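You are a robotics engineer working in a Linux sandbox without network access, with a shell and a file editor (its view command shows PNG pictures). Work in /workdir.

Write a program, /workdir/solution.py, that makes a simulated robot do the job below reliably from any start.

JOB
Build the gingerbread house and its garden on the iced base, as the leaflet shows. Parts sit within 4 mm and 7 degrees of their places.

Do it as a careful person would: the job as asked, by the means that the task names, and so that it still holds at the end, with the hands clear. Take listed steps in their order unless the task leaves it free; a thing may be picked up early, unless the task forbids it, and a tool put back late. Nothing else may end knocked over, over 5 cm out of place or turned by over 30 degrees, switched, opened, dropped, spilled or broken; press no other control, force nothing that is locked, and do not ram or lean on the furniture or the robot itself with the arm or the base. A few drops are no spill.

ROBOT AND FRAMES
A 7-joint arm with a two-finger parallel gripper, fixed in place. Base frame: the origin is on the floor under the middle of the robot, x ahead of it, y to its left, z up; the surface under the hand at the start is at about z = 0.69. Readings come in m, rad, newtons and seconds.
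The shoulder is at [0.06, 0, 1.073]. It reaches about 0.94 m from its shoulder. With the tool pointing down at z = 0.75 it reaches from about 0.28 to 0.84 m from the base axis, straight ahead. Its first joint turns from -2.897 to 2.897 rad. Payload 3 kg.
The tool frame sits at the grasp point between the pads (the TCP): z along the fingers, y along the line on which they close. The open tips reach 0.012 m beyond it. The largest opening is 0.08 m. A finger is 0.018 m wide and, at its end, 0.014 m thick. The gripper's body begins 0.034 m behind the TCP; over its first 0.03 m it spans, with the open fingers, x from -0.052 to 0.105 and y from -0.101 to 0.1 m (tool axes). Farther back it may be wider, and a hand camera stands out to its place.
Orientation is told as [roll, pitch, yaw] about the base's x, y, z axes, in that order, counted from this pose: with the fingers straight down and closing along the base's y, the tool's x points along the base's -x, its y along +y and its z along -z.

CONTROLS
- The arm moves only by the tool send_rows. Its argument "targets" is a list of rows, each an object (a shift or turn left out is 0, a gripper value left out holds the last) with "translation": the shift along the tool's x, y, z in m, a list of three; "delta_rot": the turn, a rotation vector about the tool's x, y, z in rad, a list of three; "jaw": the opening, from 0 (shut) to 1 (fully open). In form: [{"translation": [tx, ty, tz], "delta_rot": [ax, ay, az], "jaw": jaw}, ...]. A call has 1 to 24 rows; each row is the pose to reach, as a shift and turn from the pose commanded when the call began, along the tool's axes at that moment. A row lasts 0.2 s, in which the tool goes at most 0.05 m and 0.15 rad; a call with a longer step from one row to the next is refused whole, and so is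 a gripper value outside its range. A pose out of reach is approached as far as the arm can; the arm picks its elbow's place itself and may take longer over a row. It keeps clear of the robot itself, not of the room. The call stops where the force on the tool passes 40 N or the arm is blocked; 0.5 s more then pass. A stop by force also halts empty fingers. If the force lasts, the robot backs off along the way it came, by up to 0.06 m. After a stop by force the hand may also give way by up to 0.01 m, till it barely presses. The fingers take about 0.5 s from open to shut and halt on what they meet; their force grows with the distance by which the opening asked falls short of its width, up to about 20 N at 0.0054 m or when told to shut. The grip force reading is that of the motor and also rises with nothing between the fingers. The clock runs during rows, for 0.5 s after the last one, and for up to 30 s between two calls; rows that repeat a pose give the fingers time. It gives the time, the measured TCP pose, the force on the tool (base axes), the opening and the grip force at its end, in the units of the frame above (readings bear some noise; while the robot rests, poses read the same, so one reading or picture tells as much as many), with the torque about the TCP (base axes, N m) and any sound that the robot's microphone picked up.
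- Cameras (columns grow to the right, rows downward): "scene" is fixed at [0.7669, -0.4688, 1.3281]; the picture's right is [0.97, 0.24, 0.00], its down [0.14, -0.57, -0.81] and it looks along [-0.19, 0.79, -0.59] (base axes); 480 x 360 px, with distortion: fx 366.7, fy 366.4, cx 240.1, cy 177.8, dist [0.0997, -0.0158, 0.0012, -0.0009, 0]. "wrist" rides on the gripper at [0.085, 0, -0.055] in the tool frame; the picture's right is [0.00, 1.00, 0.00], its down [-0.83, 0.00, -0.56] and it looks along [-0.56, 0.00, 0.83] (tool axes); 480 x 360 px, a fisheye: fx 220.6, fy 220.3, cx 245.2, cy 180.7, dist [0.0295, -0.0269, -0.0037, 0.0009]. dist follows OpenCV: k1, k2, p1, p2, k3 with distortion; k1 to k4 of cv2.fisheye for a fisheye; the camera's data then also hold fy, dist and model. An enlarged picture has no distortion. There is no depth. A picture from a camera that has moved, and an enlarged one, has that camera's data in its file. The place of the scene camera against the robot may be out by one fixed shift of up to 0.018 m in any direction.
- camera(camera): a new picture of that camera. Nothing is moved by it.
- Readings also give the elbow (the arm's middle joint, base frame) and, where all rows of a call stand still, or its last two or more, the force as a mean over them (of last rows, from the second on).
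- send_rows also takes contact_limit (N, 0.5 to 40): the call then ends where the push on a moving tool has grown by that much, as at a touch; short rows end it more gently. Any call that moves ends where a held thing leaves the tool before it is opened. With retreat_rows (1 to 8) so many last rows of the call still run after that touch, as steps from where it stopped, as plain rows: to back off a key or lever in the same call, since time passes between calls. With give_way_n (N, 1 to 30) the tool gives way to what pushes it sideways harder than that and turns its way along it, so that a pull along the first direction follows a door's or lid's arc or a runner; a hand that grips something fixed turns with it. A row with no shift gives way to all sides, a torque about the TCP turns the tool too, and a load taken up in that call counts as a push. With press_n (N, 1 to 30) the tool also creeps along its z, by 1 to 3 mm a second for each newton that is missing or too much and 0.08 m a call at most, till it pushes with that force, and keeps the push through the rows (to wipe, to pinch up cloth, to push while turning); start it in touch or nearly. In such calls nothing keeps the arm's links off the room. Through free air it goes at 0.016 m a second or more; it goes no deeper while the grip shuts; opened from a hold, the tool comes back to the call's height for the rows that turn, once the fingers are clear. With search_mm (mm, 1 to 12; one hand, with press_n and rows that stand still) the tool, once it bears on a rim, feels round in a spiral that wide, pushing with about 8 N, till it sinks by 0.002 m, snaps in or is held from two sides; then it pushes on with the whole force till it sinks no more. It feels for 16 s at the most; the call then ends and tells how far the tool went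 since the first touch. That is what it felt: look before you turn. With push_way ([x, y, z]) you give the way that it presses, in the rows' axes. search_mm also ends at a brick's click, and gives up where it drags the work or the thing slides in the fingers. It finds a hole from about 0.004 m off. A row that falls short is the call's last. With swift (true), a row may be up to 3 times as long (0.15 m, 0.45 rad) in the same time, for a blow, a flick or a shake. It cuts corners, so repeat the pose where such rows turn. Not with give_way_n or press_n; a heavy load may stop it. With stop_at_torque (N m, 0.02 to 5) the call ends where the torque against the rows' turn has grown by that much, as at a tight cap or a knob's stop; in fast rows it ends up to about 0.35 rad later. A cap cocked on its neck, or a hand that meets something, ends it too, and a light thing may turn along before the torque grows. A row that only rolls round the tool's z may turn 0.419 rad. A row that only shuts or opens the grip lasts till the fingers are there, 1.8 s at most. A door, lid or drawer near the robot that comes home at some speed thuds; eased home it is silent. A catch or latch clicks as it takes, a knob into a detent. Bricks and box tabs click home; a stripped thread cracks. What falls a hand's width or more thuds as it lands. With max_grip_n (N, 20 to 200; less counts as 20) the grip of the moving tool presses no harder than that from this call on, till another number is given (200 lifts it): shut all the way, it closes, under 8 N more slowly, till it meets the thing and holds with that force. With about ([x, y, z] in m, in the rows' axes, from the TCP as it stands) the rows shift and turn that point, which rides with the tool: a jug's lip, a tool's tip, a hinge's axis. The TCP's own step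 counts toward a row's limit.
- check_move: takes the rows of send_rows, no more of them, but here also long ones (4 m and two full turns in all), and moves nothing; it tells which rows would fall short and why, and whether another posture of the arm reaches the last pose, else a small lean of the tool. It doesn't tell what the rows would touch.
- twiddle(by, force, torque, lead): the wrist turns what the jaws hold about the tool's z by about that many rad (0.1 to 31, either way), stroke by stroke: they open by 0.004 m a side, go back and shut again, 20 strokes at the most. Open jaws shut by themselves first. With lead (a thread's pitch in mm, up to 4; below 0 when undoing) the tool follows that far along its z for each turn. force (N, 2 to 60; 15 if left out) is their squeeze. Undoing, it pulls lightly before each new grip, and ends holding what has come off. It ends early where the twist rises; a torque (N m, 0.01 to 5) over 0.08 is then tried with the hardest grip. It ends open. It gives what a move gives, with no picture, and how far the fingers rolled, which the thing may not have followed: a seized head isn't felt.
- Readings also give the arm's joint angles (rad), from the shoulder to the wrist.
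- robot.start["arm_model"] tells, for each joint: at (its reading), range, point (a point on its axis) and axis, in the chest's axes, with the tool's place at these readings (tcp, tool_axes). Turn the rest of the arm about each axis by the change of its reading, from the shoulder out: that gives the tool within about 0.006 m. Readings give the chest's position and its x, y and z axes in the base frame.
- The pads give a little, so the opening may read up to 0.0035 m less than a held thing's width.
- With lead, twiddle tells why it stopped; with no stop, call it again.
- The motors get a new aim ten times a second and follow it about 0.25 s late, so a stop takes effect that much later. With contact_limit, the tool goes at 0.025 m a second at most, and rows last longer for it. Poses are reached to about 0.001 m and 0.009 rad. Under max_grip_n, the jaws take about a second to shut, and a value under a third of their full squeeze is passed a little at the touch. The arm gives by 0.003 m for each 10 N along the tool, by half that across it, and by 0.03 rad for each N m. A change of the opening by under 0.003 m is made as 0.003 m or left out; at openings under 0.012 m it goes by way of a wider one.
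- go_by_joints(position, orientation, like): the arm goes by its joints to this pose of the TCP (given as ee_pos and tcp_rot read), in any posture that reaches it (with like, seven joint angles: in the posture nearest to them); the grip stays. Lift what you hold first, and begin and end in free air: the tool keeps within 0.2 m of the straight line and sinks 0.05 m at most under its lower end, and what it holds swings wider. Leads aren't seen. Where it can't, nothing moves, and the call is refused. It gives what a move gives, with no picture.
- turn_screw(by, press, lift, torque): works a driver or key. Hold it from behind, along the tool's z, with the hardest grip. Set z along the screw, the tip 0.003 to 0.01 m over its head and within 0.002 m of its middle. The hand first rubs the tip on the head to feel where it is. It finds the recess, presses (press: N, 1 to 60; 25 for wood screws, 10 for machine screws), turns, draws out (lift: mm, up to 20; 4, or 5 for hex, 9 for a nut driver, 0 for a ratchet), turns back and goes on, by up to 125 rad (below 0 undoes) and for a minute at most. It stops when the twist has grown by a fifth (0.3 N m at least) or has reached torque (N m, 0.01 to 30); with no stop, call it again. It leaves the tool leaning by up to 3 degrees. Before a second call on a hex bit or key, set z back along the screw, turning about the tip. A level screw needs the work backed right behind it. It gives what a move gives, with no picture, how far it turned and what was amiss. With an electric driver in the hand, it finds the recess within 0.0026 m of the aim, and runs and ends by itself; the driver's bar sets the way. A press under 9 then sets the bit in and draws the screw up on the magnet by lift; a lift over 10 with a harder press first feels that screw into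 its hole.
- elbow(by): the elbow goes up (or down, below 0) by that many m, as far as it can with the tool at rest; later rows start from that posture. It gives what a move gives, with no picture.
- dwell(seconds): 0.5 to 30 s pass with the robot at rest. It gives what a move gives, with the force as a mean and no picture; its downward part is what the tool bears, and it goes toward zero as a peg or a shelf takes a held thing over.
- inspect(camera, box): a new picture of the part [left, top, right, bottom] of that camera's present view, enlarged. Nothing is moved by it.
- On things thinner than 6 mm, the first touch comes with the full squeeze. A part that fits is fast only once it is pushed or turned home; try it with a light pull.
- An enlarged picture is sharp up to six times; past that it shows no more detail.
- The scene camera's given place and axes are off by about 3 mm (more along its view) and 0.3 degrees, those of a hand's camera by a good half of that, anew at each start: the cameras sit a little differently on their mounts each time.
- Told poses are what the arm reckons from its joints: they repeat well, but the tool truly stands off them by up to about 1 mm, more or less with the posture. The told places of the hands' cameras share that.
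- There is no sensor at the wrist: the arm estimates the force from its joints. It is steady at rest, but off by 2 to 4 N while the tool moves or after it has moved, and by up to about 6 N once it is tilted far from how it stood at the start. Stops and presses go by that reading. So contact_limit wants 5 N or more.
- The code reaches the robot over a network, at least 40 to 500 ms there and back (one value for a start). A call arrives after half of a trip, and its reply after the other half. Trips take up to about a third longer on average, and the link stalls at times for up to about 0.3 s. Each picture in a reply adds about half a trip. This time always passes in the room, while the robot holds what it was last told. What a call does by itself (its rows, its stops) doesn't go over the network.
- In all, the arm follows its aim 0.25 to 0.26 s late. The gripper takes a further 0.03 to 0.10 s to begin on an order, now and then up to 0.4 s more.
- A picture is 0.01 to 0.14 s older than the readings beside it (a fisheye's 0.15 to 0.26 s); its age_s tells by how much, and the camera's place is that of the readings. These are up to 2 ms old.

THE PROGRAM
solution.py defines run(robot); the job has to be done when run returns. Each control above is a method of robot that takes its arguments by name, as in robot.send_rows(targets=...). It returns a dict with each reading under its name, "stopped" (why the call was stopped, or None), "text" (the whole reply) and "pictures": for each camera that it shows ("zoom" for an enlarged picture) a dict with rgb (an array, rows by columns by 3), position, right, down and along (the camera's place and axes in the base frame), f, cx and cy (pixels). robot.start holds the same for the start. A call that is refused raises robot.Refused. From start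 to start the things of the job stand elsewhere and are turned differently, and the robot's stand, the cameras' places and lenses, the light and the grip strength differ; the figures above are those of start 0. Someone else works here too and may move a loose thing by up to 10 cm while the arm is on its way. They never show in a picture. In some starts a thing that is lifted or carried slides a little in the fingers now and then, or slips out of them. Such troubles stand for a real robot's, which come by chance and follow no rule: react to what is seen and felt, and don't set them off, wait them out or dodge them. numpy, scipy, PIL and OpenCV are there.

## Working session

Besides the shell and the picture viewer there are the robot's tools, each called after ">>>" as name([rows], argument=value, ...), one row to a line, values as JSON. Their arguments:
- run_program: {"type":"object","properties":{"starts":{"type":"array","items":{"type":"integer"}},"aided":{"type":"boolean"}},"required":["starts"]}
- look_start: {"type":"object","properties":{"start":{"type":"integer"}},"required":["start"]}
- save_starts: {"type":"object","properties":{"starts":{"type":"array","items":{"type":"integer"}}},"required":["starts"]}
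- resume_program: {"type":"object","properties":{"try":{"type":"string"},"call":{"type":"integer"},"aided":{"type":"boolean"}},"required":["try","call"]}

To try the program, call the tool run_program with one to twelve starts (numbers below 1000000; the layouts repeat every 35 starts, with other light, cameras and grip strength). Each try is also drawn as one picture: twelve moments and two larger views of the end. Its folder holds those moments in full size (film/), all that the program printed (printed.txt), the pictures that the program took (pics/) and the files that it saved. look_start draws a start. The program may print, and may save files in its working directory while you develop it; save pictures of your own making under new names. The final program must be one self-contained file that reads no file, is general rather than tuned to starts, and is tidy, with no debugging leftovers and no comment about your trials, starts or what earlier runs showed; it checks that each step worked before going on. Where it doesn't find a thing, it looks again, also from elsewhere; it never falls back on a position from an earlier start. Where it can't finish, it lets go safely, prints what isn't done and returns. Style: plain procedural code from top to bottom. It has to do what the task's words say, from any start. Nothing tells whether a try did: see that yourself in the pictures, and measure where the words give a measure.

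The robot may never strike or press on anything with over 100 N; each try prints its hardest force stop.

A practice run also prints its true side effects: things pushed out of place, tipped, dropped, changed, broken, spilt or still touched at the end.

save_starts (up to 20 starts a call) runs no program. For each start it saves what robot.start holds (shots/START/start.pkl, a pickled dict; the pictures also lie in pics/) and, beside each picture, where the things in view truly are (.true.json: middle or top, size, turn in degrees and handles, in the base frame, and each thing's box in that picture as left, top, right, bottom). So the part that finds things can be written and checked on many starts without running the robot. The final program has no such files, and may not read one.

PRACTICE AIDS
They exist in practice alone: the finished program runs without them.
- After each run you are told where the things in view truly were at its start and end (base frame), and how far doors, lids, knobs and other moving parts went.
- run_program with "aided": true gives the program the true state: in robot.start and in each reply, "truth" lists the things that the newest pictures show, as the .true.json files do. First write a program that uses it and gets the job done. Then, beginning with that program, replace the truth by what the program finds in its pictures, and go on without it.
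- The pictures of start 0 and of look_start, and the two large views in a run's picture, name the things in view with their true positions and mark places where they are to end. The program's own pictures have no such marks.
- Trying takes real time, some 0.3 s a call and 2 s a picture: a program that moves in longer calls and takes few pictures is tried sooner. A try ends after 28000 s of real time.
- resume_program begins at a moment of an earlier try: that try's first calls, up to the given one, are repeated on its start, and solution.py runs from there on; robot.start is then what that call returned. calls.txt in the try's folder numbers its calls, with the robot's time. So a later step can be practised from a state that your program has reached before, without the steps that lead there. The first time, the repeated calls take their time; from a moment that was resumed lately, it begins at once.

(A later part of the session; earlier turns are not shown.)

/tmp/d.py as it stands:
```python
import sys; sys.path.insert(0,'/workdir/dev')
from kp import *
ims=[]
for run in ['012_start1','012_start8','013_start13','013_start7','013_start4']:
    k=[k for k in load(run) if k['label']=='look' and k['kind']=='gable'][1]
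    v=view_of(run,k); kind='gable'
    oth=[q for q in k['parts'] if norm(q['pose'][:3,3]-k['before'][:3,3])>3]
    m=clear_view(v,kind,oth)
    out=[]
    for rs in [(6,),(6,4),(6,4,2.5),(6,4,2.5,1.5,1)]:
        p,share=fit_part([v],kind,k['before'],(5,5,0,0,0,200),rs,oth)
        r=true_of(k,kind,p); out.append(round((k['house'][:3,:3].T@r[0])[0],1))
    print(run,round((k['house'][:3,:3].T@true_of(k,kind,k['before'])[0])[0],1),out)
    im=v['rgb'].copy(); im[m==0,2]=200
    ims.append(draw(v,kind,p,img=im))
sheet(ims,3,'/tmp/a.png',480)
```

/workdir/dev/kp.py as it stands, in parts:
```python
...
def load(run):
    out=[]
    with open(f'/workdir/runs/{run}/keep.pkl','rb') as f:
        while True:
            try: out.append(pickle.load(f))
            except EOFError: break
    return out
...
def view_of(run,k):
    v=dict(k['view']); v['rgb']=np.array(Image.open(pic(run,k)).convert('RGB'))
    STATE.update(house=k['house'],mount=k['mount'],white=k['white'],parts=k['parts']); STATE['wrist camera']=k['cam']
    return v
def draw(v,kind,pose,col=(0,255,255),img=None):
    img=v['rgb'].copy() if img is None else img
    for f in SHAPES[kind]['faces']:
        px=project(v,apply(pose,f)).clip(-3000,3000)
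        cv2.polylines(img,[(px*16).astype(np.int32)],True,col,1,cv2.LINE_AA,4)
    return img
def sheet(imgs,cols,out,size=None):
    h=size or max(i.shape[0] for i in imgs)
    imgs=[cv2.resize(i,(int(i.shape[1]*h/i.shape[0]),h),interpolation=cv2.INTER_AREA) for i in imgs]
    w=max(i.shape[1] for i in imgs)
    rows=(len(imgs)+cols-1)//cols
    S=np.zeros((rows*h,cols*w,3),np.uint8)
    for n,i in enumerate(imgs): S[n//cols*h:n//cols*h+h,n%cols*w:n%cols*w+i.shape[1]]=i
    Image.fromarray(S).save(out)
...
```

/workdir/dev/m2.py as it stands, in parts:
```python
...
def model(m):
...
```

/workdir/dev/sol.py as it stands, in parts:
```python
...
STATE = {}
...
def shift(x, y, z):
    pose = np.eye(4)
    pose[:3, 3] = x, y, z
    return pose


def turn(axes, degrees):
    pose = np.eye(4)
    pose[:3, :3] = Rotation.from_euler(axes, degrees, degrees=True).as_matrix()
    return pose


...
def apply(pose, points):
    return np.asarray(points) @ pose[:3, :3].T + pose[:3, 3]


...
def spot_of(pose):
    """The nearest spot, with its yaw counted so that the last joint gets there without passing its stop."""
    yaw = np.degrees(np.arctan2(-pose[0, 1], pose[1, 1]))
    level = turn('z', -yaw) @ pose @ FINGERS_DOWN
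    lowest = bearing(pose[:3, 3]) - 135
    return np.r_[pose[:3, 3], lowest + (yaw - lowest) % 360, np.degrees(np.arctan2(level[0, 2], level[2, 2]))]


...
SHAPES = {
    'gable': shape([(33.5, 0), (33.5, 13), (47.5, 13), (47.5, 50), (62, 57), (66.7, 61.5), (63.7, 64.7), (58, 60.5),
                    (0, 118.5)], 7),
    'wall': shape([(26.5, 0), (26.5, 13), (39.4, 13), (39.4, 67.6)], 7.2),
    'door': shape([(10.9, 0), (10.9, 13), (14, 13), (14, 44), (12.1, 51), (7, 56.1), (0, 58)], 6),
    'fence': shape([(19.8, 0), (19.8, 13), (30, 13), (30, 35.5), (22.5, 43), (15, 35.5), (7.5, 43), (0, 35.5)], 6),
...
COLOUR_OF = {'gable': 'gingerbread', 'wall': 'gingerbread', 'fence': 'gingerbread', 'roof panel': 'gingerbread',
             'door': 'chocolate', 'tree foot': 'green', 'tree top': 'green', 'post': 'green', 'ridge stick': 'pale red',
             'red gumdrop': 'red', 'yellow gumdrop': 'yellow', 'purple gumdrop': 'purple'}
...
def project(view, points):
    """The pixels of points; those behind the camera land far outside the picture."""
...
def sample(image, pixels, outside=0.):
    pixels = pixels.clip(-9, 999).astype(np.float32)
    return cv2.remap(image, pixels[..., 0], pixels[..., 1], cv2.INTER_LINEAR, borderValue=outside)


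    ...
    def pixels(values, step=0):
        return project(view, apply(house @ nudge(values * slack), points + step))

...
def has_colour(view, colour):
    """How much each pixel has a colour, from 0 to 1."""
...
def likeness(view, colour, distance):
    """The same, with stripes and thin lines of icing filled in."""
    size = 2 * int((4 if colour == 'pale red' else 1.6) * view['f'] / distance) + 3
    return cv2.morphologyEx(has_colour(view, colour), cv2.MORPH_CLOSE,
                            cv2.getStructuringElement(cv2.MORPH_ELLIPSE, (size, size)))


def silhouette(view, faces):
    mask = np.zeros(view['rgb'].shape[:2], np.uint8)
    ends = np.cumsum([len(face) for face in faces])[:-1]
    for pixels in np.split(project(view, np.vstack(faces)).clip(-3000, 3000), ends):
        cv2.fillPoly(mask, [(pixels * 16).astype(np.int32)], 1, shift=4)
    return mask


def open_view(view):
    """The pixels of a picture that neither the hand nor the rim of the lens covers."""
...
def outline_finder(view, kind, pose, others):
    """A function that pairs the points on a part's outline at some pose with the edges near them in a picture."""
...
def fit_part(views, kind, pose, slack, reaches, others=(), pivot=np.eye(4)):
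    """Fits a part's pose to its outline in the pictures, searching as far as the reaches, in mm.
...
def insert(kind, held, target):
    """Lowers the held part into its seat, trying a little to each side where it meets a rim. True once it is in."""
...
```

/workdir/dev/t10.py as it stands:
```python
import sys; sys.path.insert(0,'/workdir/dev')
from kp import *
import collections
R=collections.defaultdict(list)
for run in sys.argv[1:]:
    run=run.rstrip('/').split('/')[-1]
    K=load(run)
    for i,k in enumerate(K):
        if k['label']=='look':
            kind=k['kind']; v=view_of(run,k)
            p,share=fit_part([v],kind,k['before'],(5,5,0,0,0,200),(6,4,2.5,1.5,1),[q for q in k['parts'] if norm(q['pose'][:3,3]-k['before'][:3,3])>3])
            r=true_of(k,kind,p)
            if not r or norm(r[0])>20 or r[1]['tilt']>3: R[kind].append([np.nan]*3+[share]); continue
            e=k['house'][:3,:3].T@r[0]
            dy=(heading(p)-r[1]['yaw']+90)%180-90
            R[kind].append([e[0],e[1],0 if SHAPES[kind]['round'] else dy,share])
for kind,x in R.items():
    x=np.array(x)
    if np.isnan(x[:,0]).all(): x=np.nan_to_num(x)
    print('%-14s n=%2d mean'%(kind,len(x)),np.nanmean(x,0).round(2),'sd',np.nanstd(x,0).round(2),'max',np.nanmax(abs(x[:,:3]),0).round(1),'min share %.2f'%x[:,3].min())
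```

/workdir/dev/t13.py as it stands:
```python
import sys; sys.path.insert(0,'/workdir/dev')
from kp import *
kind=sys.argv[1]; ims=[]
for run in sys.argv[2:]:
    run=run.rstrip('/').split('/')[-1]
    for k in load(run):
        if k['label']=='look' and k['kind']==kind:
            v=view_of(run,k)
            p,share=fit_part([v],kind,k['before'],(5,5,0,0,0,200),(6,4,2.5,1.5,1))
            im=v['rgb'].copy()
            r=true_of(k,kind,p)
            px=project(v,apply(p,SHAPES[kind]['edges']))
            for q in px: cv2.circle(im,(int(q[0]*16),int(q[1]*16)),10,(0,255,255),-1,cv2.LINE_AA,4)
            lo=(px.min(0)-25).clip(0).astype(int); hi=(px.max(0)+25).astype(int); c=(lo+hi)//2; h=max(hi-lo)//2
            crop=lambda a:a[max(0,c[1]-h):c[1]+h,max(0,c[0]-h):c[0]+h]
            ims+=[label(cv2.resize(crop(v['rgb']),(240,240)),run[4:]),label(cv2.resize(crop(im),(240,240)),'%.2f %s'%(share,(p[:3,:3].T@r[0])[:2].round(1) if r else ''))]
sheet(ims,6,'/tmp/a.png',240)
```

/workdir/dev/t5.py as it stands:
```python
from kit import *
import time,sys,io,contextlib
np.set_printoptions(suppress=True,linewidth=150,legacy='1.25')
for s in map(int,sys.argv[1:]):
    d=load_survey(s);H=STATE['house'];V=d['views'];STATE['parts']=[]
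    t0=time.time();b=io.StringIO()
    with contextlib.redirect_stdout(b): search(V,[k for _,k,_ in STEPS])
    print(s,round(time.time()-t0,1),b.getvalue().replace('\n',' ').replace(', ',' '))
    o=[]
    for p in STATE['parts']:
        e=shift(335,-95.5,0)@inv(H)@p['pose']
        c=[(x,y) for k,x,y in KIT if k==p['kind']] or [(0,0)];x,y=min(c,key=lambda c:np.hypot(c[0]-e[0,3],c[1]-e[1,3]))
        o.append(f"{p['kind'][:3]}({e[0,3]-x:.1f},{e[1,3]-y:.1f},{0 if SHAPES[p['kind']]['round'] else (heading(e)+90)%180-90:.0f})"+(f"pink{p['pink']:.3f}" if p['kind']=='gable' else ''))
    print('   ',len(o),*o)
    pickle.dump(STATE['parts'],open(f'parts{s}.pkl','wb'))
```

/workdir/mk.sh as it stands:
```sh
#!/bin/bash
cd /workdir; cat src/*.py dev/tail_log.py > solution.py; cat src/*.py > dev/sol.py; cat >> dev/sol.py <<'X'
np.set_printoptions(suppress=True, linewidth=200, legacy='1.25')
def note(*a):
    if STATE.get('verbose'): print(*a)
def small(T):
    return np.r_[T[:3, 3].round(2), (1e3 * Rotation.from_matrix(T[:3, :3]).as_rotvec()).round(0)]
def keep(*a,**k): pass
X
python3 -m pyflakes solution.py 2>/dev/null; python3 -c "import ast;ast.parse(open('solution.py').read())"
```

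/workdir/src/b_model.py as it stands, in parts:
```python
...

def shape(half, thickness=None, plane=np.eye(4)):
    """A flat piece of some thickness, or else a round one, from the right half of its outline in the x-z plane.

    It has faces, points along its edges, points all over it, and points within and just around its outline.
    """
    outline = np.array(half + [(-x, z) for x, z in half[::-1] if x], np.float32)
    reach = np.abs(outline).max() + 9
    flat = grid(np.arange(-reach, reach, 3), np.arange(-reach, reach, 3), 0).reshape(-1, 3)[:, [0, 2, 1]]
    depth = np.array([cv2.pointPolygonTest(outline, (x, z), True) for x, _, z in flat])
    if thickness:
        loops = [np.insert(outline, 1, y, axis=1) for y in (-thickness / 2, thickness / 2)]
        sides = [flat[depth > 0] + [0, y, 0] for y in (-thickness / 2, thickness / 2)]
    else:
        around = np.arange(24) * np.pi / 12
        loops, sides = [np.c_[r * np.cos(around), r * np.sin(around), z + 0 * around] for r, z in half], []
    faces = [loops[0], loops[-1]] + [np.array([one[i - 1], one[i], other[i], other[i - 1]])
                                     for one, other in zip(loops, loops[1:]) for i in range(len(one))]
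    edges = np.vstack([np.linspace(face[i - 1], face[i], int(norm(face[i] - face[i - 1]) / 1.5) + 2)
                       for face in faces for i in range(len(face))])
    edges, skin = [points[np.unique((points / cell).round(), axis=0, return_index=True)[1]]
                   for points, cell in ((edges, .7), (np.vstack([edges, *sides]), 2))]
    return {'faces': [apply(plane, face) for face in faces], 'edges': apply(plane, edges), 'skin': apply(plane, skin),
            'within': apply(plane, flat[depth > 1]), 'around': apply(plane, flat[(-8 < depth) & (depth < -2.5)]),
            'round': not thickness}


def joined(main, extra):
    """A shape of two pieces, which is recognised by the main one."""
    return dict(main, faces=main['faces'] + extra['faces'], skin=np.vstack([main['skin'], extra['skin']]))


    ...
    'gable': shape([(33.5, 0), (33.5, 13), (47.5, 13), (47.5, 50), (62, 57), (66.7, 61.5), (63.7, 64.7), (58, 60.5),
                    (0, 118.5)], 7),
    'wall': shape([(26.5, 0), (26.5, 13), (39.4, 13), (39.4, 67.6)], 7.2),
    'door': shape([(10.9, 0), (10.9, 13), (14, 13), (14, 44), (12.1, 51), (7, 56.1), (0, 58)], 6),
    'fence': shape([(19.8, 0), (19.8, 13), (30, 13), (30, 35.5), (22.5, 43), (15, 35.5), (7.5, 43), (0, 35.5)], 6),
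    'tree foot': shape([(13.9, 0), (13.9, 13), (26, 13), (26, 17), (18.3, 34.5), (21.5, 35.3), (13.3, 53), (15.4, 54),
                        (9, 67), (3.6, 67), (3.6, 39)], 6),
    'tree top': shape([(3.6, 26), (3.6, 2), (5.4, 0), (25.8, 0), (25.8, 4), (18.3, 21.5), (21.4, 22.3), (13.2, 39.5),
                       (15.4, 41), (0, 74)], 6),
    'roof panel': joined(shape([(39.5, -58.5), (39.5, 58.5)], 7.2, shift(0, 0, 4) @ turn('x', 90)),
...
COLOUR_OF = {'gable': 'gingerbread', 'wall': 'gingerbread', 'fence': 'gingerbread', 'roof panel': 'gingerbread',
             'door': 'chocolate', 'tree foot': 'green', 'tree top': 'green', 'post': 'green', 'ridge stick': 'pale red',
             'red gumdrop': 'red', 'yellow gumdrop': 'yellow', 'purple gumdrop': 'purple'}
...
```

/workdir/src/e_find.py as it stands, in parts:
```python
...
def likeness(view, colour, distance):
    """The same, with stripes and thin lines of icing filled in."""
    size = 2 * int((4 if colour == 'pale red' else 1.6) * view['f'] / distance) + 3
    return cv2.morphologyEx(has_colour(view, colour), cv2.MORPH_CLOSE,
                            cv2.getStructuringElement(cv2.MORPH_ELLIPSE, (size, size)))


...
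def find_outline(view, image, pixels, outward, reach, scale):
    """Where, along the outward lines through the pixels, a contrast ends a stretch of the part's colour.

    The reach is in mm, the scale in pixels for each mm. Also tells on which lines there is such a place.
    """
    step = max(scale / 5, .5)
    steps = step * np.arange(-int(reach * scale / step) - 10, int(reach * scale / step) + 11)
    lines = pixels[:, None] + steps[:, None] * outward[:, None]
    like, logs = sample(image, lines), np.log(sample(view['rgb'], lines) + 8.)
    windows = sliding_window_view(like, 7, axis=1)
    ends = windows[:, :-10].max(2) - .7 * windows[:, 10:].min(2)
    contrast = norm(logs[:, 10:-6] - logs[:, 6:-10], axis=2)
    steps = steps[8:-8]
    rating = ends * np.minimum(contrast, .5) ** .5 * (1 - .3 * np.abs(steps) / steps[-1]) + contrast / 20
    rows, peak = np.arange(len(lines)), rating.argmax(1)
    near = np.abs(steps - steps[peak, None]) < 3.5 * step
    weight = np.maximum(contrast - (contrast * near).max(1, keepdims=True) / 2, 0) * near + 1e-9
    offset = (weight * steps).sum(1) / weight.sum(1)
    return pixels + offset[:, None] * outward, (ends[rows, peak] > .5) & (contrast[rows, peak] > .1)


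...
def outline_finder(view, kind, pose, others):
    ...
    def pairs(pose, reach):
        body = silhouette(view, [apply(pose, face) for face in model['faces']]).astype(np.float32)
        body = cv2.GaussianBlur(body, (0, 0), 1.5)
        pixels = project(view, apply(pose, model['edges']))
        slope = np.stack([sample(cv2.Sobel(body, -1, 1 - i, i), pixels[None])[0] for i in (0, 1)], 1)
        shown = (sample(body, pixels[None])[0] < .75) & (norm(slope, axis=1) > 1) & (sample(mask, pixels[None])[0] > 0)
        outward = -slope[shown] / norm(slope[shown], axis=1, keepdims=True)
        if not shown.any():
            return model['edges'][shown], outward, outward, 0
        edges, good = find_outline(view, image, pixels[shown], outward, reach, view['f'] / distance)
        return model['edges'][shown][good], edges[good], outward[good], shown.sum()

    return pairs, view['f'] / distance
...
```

View /tmp/a.png

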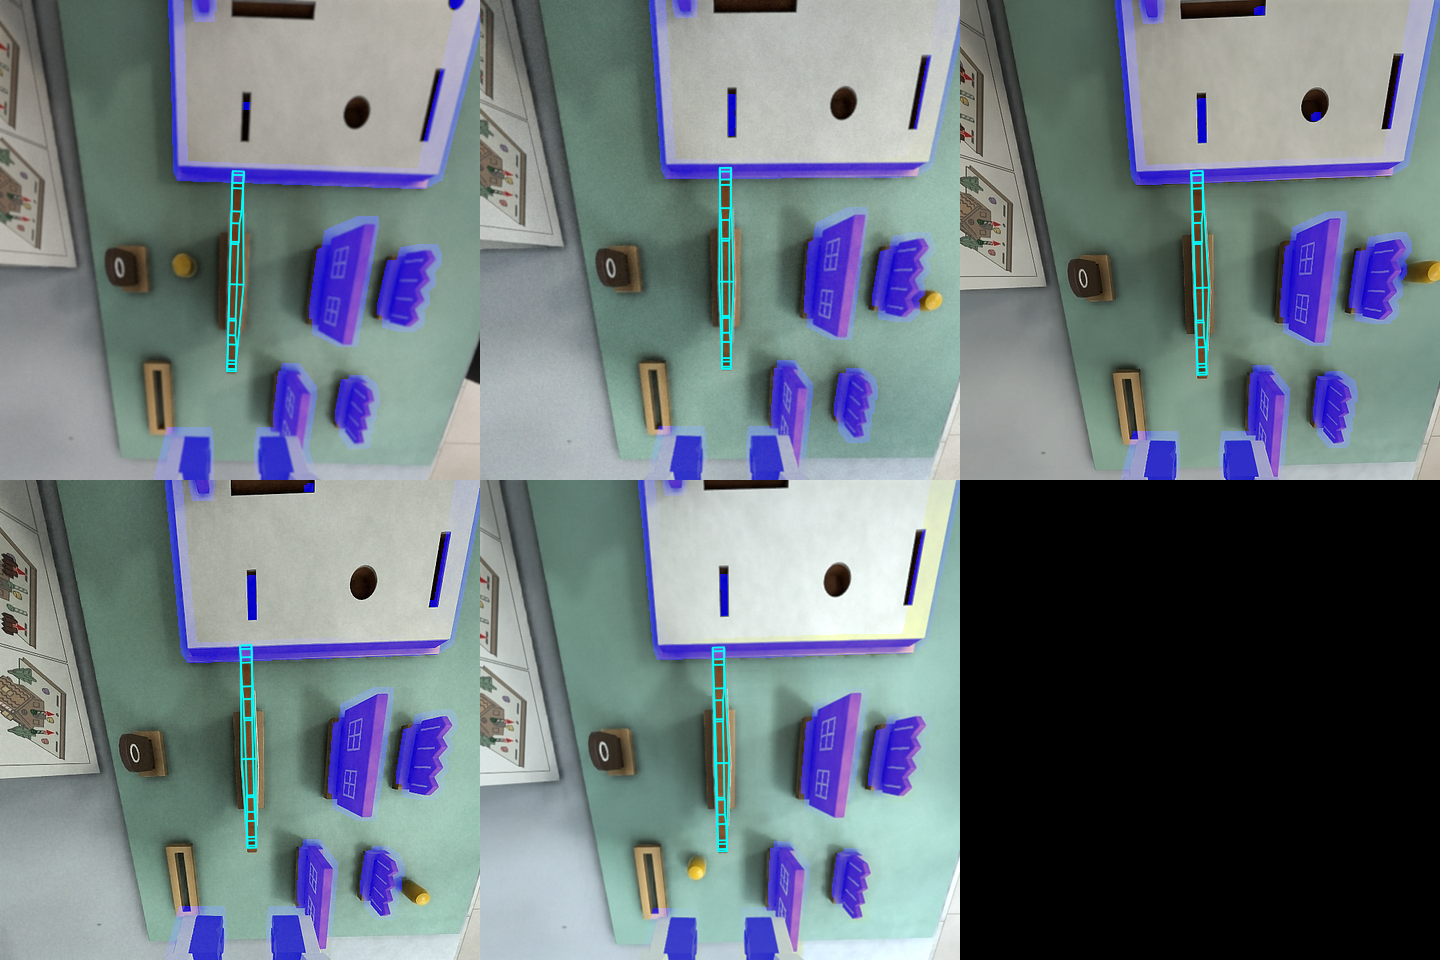

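```bash
cd /workdir && python3 - <<'E'
s=open('src/b_model.py').read()
a=s.index("    edges = np.vstack([np.linspace(face"); b=s.index("def joined")
new='''    lines = [np.linspace(face[i - 1], face[i], 2 * int(norm(face[i] - face[i - 1]) / 1.5) + 3)
             for face in faces for i in range(len(face))]
    edges = np.vstack([np.c_[line[1::2], line[2::2] - line[1::2]] for line in lines])
    edges, skin = [points[np.unique((points[:, :3] / cell).round(), axis=0, return_index=True)[1]]
                   for points, cell in ((edges, .7), (np.vstack([*faces, edges[:, :3], *sides]), 2))]
    return {'faces': [apply(plane, face) for face in faces], 'skin': apply(plane, skin), 'round': not thickness,
            'edges': apply(plane, edges[:, :3]), 'along': edges[:, 3:] @ plane[:3, :3].T,
            'within': apply(plane, flat[depth > 1]), 'around': apply(plane, flat[(-8 < depth) & (depth < -2.5)])}


'''
s=s[:a]+new+s[b:]
s=s.replace("It has faces, points along its edges, points all over it, and points within and just around its outline.","It has faces, points all over it, points on its edges with the ways along them, and points within and just\n    around its outline.")
open('src/b_model.py','w').write(s)
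s=open('src/e_find.py').read()
a=s.index("        shown = (sample(body"); b=s.index("        if not shown.any()")
s=s[:a]+'''        across = (project(view, apply(pose, model['edges'] + model['along'])) - pixels)[:, ::-1] * [1, -1]
        across /= norm(across, axis=1, keepdims=True) + 1e-9
        rise = (slope * across).sum(1)
        shown = (abs(rise) > np.maximum(1, .8 * norm(slope, axis=1))) & (sample(body, pixels[None])[0] < .75)
        shown &= sample(mask, pixels[None])[0] > 0
        outward = -across[shown] * np.sign(rise[shown, None])
'''+s[b:]
open('src/e_find.py','w').write(s)
E
./mk.sh; python3 /tmp/d.py & python3 dev/t10.py $(cat dev/R13); wait
```

```text
012_start1 -3.6 [-1.3, -0.8, -0.7, -0.7]
012_start8 -1.4 [-0.3, -0.2, -0.1, -0.1]
013_start13 -4.5 [-2.0, -2.0, -2.0, -1.9]
013_start7 -3.0 [-2.5, -2.9, -3.0, -3.0]
013_start4 -2.6 [0.2, 0.2, 0.3, 0.3]
gable          n=24 mean [-0.3  -0.09 -0.05  1.  ] sd [0.91 0.42 0.08 0.  ] max [3.  1.1 0.2] min share 0.98
wall           n=24 mean [ 0.11  0.17 -0.03  0.99] sd [0.41 0.44 0.07 0.  ] max [0.9 1.  0.2] min share 0.98
door           n=12 mean [-0.28 -0.09  0.2   0.86] sd [0.65 0.48 0.17 0.06] max [1.5 0.9 0.5] min share 0.75
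tree foot      n= 9 mean [-0.03 -0.04 -0.03  0.99] sd [0.78 0.71 0.18 0.01] max [1.4 1.3 0.4] min share 0.97
tree top       n= 9 mean [-0.43 -0.42  0.41  0.92] sd [0.64 0.52 0.85 0.08] max [1.7 1.5 2.7] min share 0.74
roof panel     n=10 mean [-0.01 -0.15 -0.02  1.  ] sd [0.52 0.42 0.08 0.  ] max [0.9 0.8 0.1] min share 1.00
red gumdrop    n= 5 mean [0.15 0.63 0.   0.89] sd [0.39 0.52 0.   0.02] max [0.6 1.4 0. ] min share 0.88
yellow gumdrop n= 7 mean [0.   0.   0.   0.84] sd [0.   0.   0.   0.08] max [0. 0. 0.] min share 0.65
purple gumdrop n= 7 mean [0.  0.  0.  0.9] sd [0.   0.   0.   0.03] max [0. 0. 0.] min share 0.86
post           n=14 mean [-0.29 -0.59  0.    0.98] sd [0.74 0.56 0.   0.01] max [1.8 1.7 0. ] min share 0.95
fence          n=21 mean [ 0.22  0.17 -0.05  0.98] sd [0.57 0.58 0.11 0.01] max [1.3 1.3 0.2] min share 0.96
ridge stick    n= 4 mean [0.   0.   0.   0.89] sd [0.   0.   0.   0.03] max [0. 0. 0.] min share 0.86
```

```bash
cd /workdir && python3 - <<'E'
s=open('src/e_find.py').read()
s=s.replace("""        return model['edges'][shown][good], edges[good], outward[good], shown.sum()
""","""        good &= sample(mask, edges[None])[0] > 0
        return model['edges'][shown][good], edges[good], outward[good], shown.sum()
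""")
open('src/e_find.py','w').write(s)
E
./mk.sh; sed -i "s/(6,4,2.5,1.5,1))/(6,4,2.5,1.5,1),[q for q in k['parts'] if norm(q['pose'][:3,3]-k['before'][:3,3])>3])/" dev/t13.py; python3 /tmp/d.py; python3 dev/t13.py 'tree top' $(cat dev/R13)
```

```text
012_start1 -3.6 [-1.3, -0.8, -0.7, -0.7]
012_start8 -1.4 [-0.3, -0.2, -0.1, -0.1]
013_start13 -4.5 [-2.0, -2.0, -2.0, -1.9]
013_start7 -3.0 [-2.5, -2.9, -3.0, -3.0]
013_start4 -2.6 [0.2, 0.2, 0.3, 0.3]
```

View /tmp/a.png

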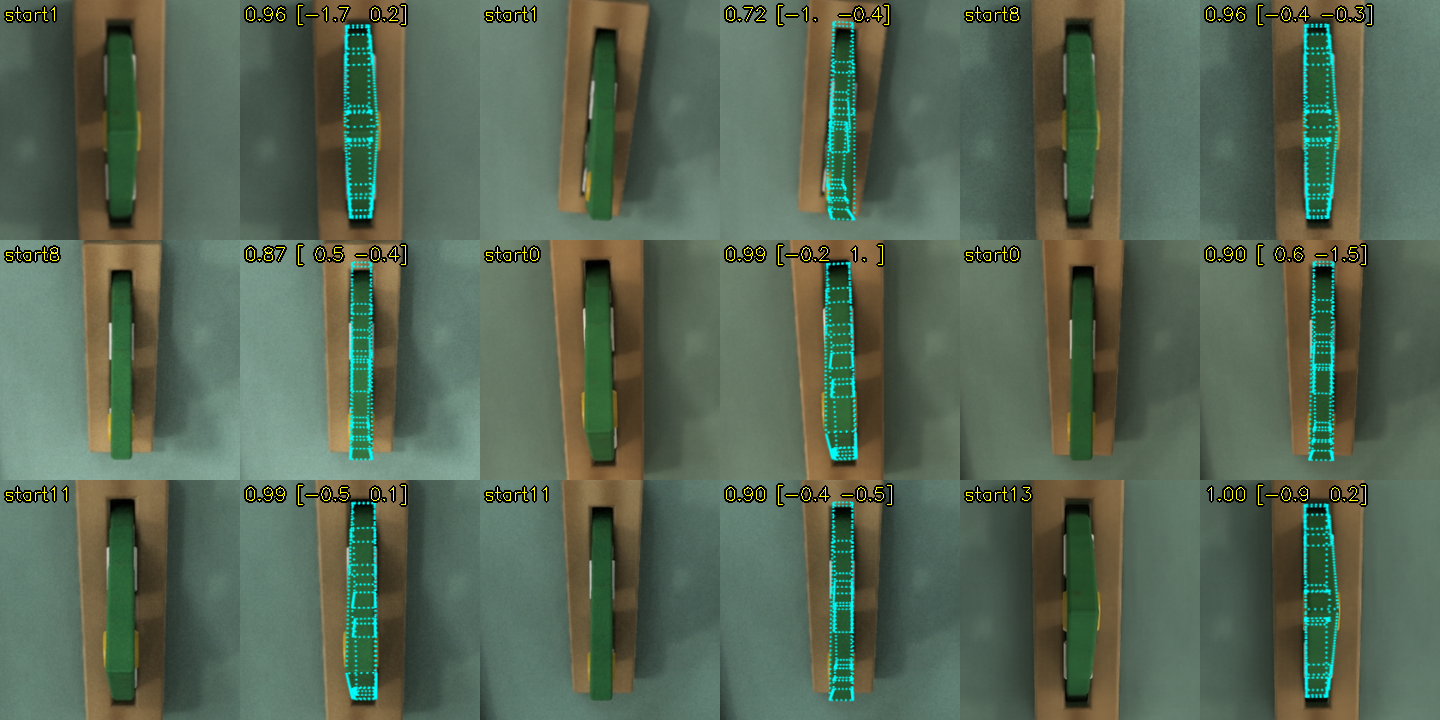

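```bash
cd /workdir && cat > /tmp/d2.py <<'E'
import sys; sys.path.insert(0,'/workdir/dev')
from kp import *
ims=[]
for run in ['013_start7','013_start13']:
    k=[k for k in load(run) if k['label']=='look' and k['kind']=='gable'][1]
    v=view_of(run,k); kind='gable'
    oth=[q for q in k['parts'] if norm(q['pose'][:3,3]-k['before'][:3,3])>3]
    pairs,scale=outline_finder(v,kind,k['before'],oth)
    p,share=fit_part([v],kind,k['before'],(5,5,0,0,0,200),(6,4),oth)
    P,E,O,n=pairs(p,4)
    r=((project(v,apply(p,P))-E)*O).sum(1)
    m=abs(O[:,1])>.3
    print(scale); print(np.c_[P[m],E[m],O[m],r[m]].round(1))
E
python3 /tmp/d2.py
```

```text
1.2406681459066233
[[ 66.7  -2.8  61.5 247.9 368.4   0.    1.   -0.7]
 [ 66.7  -1.4  61.5 249.6 368.1   0.    1.   -0.4]
 [ 66.7   0.   61.5 251.4 368.4   0.    1.   -0.8]
 [ 66.7   1.4  61.5 253.1 368.4   0.    1.   -0.8]
 [ 66.7   2.8  61.5 254.9 368.3   0.    1.   -0.7]]
1.3029801350318766
[[ 66.7  -2.8  61.5 238.  374.9   0.    1.   -0.4]
 [ 66.7  -1.4  61.5 239.8 374.9   0.    1.   -0.4]
 [ 66.7   0.   61.5 241.6 374.8   0.    1.   -0.4]
 [ 66.7   1.4  61.5 243.4 374.8   0.    1.   -0.5]
 [ 66.7   2.8  61.5 245.3 378.    0.    1.   -3.7]]
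```

```bash
cd /workdir && cat >> /tmp/d2.py <<'E'
    x=int(E[m][2,0]); print([(y,*v['rgb'][y,x].tolist(),round(float(has_colour(v,'gingerbread')[y,x]),1)) for y in range(int(E[m][2,1])-8,int(E[m][2,1])+9)], STATE['white'])
E
python3 /tmp/d2.py | grep "^\[("
```

```text
[(360, 101, 59, 32, 1.0), (361, 96, 56, 31, 1.0), (362, 80, 43, 18, 1.0), (363, 78, 40, 17, 1.0), (364, 83, 45, 21, 1.0), (365, 87, 48, 23, 1.0), (366, 95, 54, 25, 1.0), (367, 101, 59, 26, 1.0), (368, 107, 63, 31, 1.0), (369, 123, 77, 44, 1.0), (370, 126, 83, 49, 1.0), (371, 102, 71, 38, 0.5), (372, 136, 128, 104, 0.0), (373, 164, 183, 166, 0.0), (374, 137, 169, 152, 0.0), (375, 140, 175, 159, 0.0), (376, 139, 174, 158, 0.0)] {'wrist': array([187., 192., 182.]), 'scene': array([214.5, 211. , 197. ])}
[(366, 95, 56, 30, 1.0), (367, 91, 53, 28, 1.0), (368, 77, 41, 17, 1.0), (369, 73, 37, 14, 1.0), (370, 79, 43, 19, 1.0), (371, 84, 47, 22, 1.0), (372, 86, 48, 21, 1.0), (373, 94, 53, 25, 1.0), (374, 97, 55, 25, 1.0), (375, 108, 64, 33, 1.0), (376, 121, 75, 42, 1.0), (377, 103, 64, 33, 1.0), (378, 110, 92, 66, 0.0), (379, 153, 161, 141, 0.0), (380, 131, 154, 136, 0.0), (381, 129, 156, 139, 0.0), (382, 131, 157, 140, 0.0)] {'wrist': array([172., 172., 161.]), 'scene': array([199. , 194.5, 181. ])}
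```

```bash
cd /workdir && python3 - <<'E'
s=open('src/e_find.py').read()
s=s.replace("windows[:, 10:].min(2)","windows[:, 10:].mean(2)").replace("np.minimum(contrast, .5) ** .5","np.minimum(contrast, .8) ** .5")
open('src/e_find.py','w').write(s)
s=open('src/b_model.py').read()
s=s.replace("def shape(half, thickness=None, plane=np.eye(4)):","def shape(half, thickness=None, plane=np.eye(4), sunk=-np.inf):")
s=s.replace("    around its outline.\n","    around its outline. Edges that lie as low as it is sunk in its holder are left out.\n")
s=s.replace("    return {'faces': [apply(plane, face) for face in faces], 'skin'","    edges = edges[edges[:, 2] > sunk]\n    return {'faces': [apply(plane, face) for face in faces], 'skin'")
for a,b in (("(0, 118.5)], 7)","(0, 118.5)], 7, sunk=10)"),("(39.4, 67.6)], 7.2)","(39.4, 67.6)], 7.2, sunk=10)"),("(0, 58)], 6)","(0, 58)], 6, sunk=10)"),("(0, 35.5)], 6)","(0, 35.5)], 6, sunk=10)"),("(3.6, 39)], 6)","(3.6, 39)], 6, sunk=10)"),("(0, 74)], 6)","(0, 74)], 6, sunk=10)")):
    assert a in s; s=s.replace(a,b)
open('src/b_model.py','w').write(s)
E
./mk.sh; python3 dev/t10.py $(cat dev/R13)
```

```text
gable          n=24 mean [ 0.03 -0.1  -0.05  0.99] sd [0.49 0.42 0.08 0.01] max [1.2 1.1 0.2] min share 0.98
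wall           n=24 mean [ 0.11  0.16 -0.04  0.99] sd [0.41 0.44 0.07 0.  ] max [0.9 1.  0.2] min share 0.99
door           n=12 mean [-0.27 -0.09  0.04  0.85] sd [0.65 0.5  0.16 0.04] max [1.5 1.1 0.5] min share 0.77
tree foot      n= 9 mean [-0.03 -0.04 -0.02  0.99] sd [0.77 0.71 0.17 0.01] max [1.3 1.3 0.4] min share 0.97
tree top       n= 9 mean [ 0.11 -0.42  0.18  0.97] sd [0.67 0.53 0.69 0.05] max [1.2 1.5 1.9] min share 0.83
roof panel     n=10 mean [-0.01 -0.14 -0.02  1.  ] sd [0.52 0.42 0.08 0.  ] max [0.9 0.8 0.1] min share 1.00
red gumdrop    n= 5 mean [0.19 0.55 0.   0.89] sd [0.43 0.57 0.   0.03] max [0.7 1.3 0. ] min share 0.86
yellow gumdrop n= 7 mean [0.   0.   0.   0.84] sd [0.   0.   0.   0.08] max [0. 0. 0.] min share 0.64
purple gumdrop n= 7 mean [0.   0.   0.   0.91] sd [0.   0.   0.   0.03] max [0. 0. 0.] min share 0.88
post           n=14 mean [-0.3  -0.62  0.    0.98] sd [0.75 0.54 0.   0.01] max [1.8 1.7 0. ] min share 0.94
fence          n=21 mean [ 0.22  0.21 -0.07  0.97] sd [0.57 0.6  0.11 0.02] max [1.3 1.3 0.2] min share 0.89
ridge stick    n= 4 mean [0.   0.   0.   0.84] sd [0.   0.   0.   0.01] max [0. 0. 0.] min share 0.83
```

```bash
cd /workdir && cat > dev/t16.py <<'E'
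import sys; sys.path.insert(0,'/workdir/dev')
from kp import *
import collections
R=collections.defaultdict(list);N=collections.defaultdict(list); ims=[]
for run in sys.argv[1:]:
    run=run.rstrip('/').split('/')[-1]
    A=[k for k in load(run) if k['label']=='after']
    for i,k in enumerate(A):
        kind=k['kind']; v=view_of(run,k); T=k['target']
        if kind=='roof panel': T=T@shift(-3*np.sign(T[2,0]),0,0)
        oth=[q for q in k['parts'] if norm(q['pose'][:3,3]-T[:3,3])>3.5 or q['kind']!=kind]
        p,share=fit_part([v],kind,T,(3,3,0,0,0,30),(3,2,1.5),oth)
        n=outline_finder(v,kind,p,oth)[0](p,1)[3]
        fill=lambda v,T:(lambda m:(likeness(v,COLOUR_OF[kind],200)*m).sum()/(m.sum()+1))(silhouette(v,[apply(T,f) for f in SHAPES[kind]['faces']])&open_view(v))
        R[kind].append([share,norm((p-T)[:3,3]),n,fill(v,T)])
        if run=='013_start0': ims.append(draw(v,kind,p))
        if i:
            v=view_of(run,A[i-1]); p,share=fit_part([v],kind,T,(3,3,0,0,0,30),(3,2,1.5),oth)
            N[kind].append([share,norm((p-T)[:3,3]),outline_finder(v,kind,p,oth)[0](p,1)[3],fill(v,T)])
for kind,x in R.items():
    x=np.array(x);y=np.array(N[kind])
    print('%-14s n=%2d min'%(kind,len(x)),x.min(0).round(2),'max',x.max(0).round(2),'| absent med',np.median(y,0).round(2),'max',y.max(0).round(2))
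sheet(ims,7,'/tmp/a.png',240)
E
python3 dev/t16.py $(cat dev/R13)
```

```text
gable          n=24 min [  0.95   0.07 131.     0.74] max [  1.     1.01 409.     0.93] | absent med [  0.04   1.28 235.     0.04] max [  0.05   5.43 240.     0.08]
wall           n=24 min [ 0.93  0.01 29.    0.8 ] max [ 0.99  1.1  97.    0.98] | absent med [ 0.    0.   61.    0.07] max [ 0.04  0.65 64.    0.84]
door           n=12 min [0. 0. 0. 0.] max [  0.89   2.45 110.     0.94] | absent med [ 0.12  2.3  95.5   0.09] max [ 0.26  3.86 98.    0.3 ]
tree foot      n= 9 min [  0.89   0.06 111.     0.63] max [  0.95   1.09 292.     0.77] | absent med [ 0.  0. 66.  0.] max [  0.   0. 134.   0.]
tree top       n= 9 min [ 0.8   0.1  29.    0.54] max [  0.99   2.39 155.     0.92] | absent med [0. 0. 0. 0.] max [  0.     0.   184.     0.18]
roof panel     n=10 min [0.33 0.28 2.   0.55] max [  0.99   4.13 213.     0.94] | absent med [  0.     0.   140.5    0.37] max [  0.06   4.05 157.     0.43]
red gumdrop    n= 5 min [ 0.47  0.81 61.    0.63] max [ 0.99  1.34 98.    0.81] | absent med [  0.   0. 137.   0.] max [  0.01   0.   208.     0.03]
yellow gumdrop n= 7 min [0.   0.   0.   0.55] max [ 0.92  2.38 93.    0.61] | absent med [  0.   0. 131.   0.] max [  0.   0. 208.   0.]
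purple gumdrop n= 7 min [ 0.55  0.48 63.    0.71] max [  0.99   1.14 102.     0.89] | absent med [  0.   0. 144.   0.] max [  0.   0. 172.   0.]
post           n=14 min [ 0.88  0.08 27.    0.42] max [ 0.99  8.69 88.    0.93] | absent med [  0.    0.  117.5   0. ] max [  0.   0. 144.   0.]
fence          n=20 min [  0.7    0.13 124.     0.58] max [  0.98   2.28 213.     0.84] | absent med [  0.05   0.24 129.     0.03] max [  0.45   1.41 171.     0.2 ]
ridge stick    n= 4 min [  0.1    0.16 338.     0.9 ] max [  0.17   0.88 485.     1.  ] | absent med [  0.08   3.8  342.     0.04] max [  0.24   4.34 385.     0.69]
```

View /tmp/a.png

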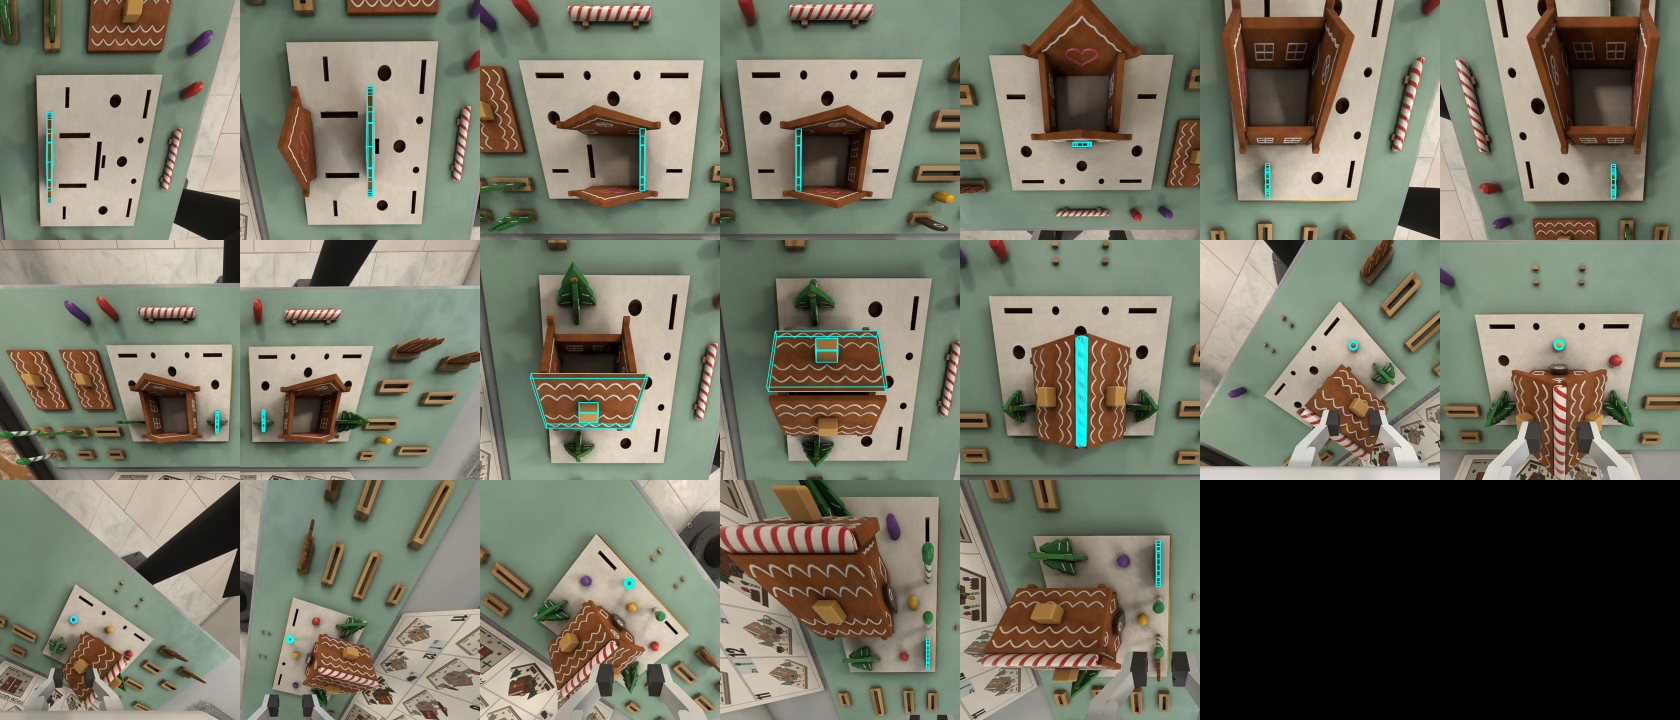

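```bash
cd /workdir && sed -i "s/'ridge stick': 'pale red'/'ridge stick': 'pink'/; /'pale red': ((/d; /'white': ((/d" src/b_model.py && sed -i "s/(4 if colour == 'pale red' else 1.6)/(5 if colour == 'pink' else 1.6)/" src/e_find.py && ./mk.sh && cat > dev/t17.py <<'E'
import sys; sys.path.insert(0,'/workdir/dev')
from kp import *
import collections
R=collections.defaultdict(list)
for run in sys.argv[1:]:
    run=run.rstrip('/').split('/')[-1]
    for k in load(run):
        if k['label']=='pregrasp':
            kind=k['kind']; v=view_of(run,k); T=k['pose']
            oth=[q for q in k['parts'] if norm(q['pose'][:3,3]-T[:3,3])>3.5]
            p,share=fit_part([v],kind,T,(2,2,0,0,0,20),(3,2,1.5),oth)
            d=turn('z',spot_of(v['tool'])[3])[:3,:3].T@(p-T)[:3,3]
            R[kind].append([share,d[0],d[1]])
for kind,x in R.items():
    x=np.array(x)
    print('%-14s n=%2d min'%(kind,len(x)),x.min(0).round(2),'med',np.median(x,0).round(2),'max',x.max(0).round(2))
E
python3 dev/t17.py $(cat dev/R13) & (python3 dev/t16.py runs/012_start[18] runs/013_start{0,11} | grep stick;  python3 dev/t10.py runs/012_start[18] runs/013_start{0,11} | grep stick; cd dev; sed -i 's/STATE\[.parts.\]=\[\]$/STATE["parts"]=[];STATE["verbose"]=1/' t5.py; python3 t5.py 0 1 4 5 | cut -c1-700); wait
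```

```text
gable          n=24 min [ 0.96 -0.58 -0.49] med [0.99 0.89 0.06] max [1.   2.38 0.36]
wall           n=24 min [ 0.96 -0.1  -0.73] med [ 0.99  0.69 -0.12] max [1.   1.35 0.23]
door           n=12 min [ 0.72 -0.24 -1.63] med [ 0.91  0.17 -0.32] max [ 0.96  0.66 -0.05]
tree foot      n= 9 min [ 0.91 -0.4  -0.48] med [ 0.97 -0.13  0.07] max [0.99 0.87 0.36]
tree top       n= 9 min [ 0.91 -0.72 -0.38] med [0.98 0.17 0.1 ] max [0.99 1.   0.22]
roof panel     n=10 min [ 0.97 -0.22 -0.17] med [ 1.    0.14 -0.03] max [1.   0.47 0.21]
red gumdrop    n= 5 min [ 0.79  0.26 -0.5 ] med [0.96 0.98 0.1 ] max [0.99 1.2  0.75]
yellow gumdrop n= 7 min [ 0.5  -1.31 -0.36] med [0.76 1.17 0.04] max [0.84 2.53 0.87]
purple gumdrop n= 7 min [ 0.85  0.16 -0.69] med [ 0.89  0.59 -0.5 ] max [0.97 1.27 0.08]
post           n=14 min [ 0.59 -0.95 -0.48] med [ 0.91  0.91 -0.13] max [ 0.99 11.79  0.73]
fence          n=21 min [ 0.94 -0.73 -0.46] med [ 0.96  0.7  -0.15] max [0.99 1.06 0.3 ]
ridge stick    n= 4 min [ 0.59 -0.9   0.03] med [ 0.64 -0.62  0.18] max [0.77 0.23 0.31]
ridge stick    n= 3 min [  0.69   0.29 332.     0.58] max [  0.71   1.18 476.     0.81] | absent med [  0.01   2.98 307.     0.05] max [  0.01   4.38 346.     0.09]
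ridge stick    n= 3 mean [0.   0.   0.   0.57] sd [0.   0.   0.   0.02] max [0. 0. 0.] min share 0.54
0 12.7 gable [0.9 0.75 0.13 0.13] wall [0.66 0.55 0.13 0.14] door [0.5 0.1 0.06 0.03] fence [0.62 0.58 0.22 0.22] tree foot [0.69 0.68 0.37 0.35] tree top [0.66 0.64] roof panel [0.6 0.63 0.2 0.17] ridge stick [] post [0.84 0.8] red gumdrop [0.92] yellow gumdrop [0.19] purple gumdrop [0.9] 
    18 gab(0.8,-1.9,-0)pink0.387 gab(0.7,-1.5,0)pink0.007 wal(0.7,-0.9,0) wal(1.1,-1.2,0) doo(0.8,-2.0,-19) fen(0.8,-1.3,0) fen(0.9,-1.2,1) tre(0.9,-1.2,-0) tre(1.1,-1.7,0) tre(0.9,-1.1,-0) tre(1.1,-1.7,0) roo(0.7,-1.2,0) roo(1.3,-1.2,0) pos(0.2,-2.1,0) pos(0.4,-2.5,0) red(1.3,-1.0,0) yel(105.8,-30.6,0) pur(11.1,4.5,0)
1 8.9 gable [0.76 0.56 0.12 0.13] wall [0.57 0.49 0.12 0.09] door [0.43 0.04 0.03] fence [0.57 0.49 0.22 0.19] tree foot [0.49 0.47 0.24 0.22] tree top [0.42 0.43] roof panel [0.41 0.4 0.12 0.11] ridge stick [] post [0.8 0.7] red gumdrop [0.91] yellow gumdrop [0.07] purple gumdrop [0.89] 
    17 gab(1.1,-0.9,-0)pink0.435 gab(1.0,-0.8,-0)pink0.009 wal(0.8,0.4,0) wal(0.7,0.2,0) doo(1.3,-0.9,-19) fen(0.7,-0.8,0) fen(0.3,-0.3,0) tre(1.2,-0.6,8) tre(1.0,-1.1,0) tre(0.8,-1.1,-0) tre(0.9,-1.2,-0) roo(0.9,-1.5,-0) roo(0.3,-2.1,0) pos(0.4,-2.5,0) pos(0.8,-3.2,0) red(-0.0,-0.9,0) pur(10.3,4.0,0)
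4 7.9 gable [0.87 0.7 0.12 0.11] wall [0.58 0.53 0.13 0.14] door [0.46 0.05 0.04] fence [0.58 0.58 0.21 0.13] tree foot [0.68 0.68 0.33 0.32] tree top [0.65 0.65] roof panel [0.55 0.49 0.15 0.15] ridge stick [] post [0.86 0.79] red gumdrop [0.92] yellow gumdrop [0.98] purple gumdrop [0.9] 
    18 gab(0.9,-1.8,-0)pink0.402 gab(0.7,-1.1,-0)pink0.002 wal(0.6,-0.5,0) wal(1.1,-0.8,0) doo(0.7,-2.0,-17) fen(1.2,-1.1,0) fen(0.9,-1.0,1) tre(0.5,-1.0,-0) tre(0.4,-0.2,5) tre(0.4,-0.8,-0) tre(0.5,-1.1,-0) roo(1.0,-1.2,0) roo(0.1,-1.2,0) pos(-0.3,-1.5,0) pos(-0.1,-2.1,0) red(0.6,-0.9,0) yel(20.6,-50.3,0) pur(10.8,4.4,0)
5 10.0 gable [0.87 0.66 0.11 0.1] wall [0.58 0.51 0.14 0.12] door [0.51 0.08 0.04 0.03] fence [0.66 0.54 0.25 0.21] tree foot [0.69 0.68 0.38 0.34] tree top [0.62 0.59] roof panel [0.53 0.53 0.15 0.15] ridge stick [] post [0.83 0.77] red gumdrop [0.92] yellow gumdrop [0.46] purple gumdrop [0.87] 
    18 gab(0.6,-0.6,-0)pink0.418 gab(-0.2,-0.4,-0)pink0.004 wal(0.2,0.2,0) wal(-0.4,0.0,0) doo(0.4,-1.3,-19) fen(-0.3,-0.6,1) fen(-0.1,-0.3,0) tre(1.5,-0.9,0) tre(1.3,-0.9,-0) tre(1.0,-1.3,0) tre(1.4,-1.2,-4) roo(1.0,-1.7,-0) roo(1.4,-1.7,0) pos(0.6,-1.9,0) pos(1.2,-1.6,0) red(0.5,-1.2,0) yel(70.1,-44.3,0) pur(10.5,3.9,0)
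```

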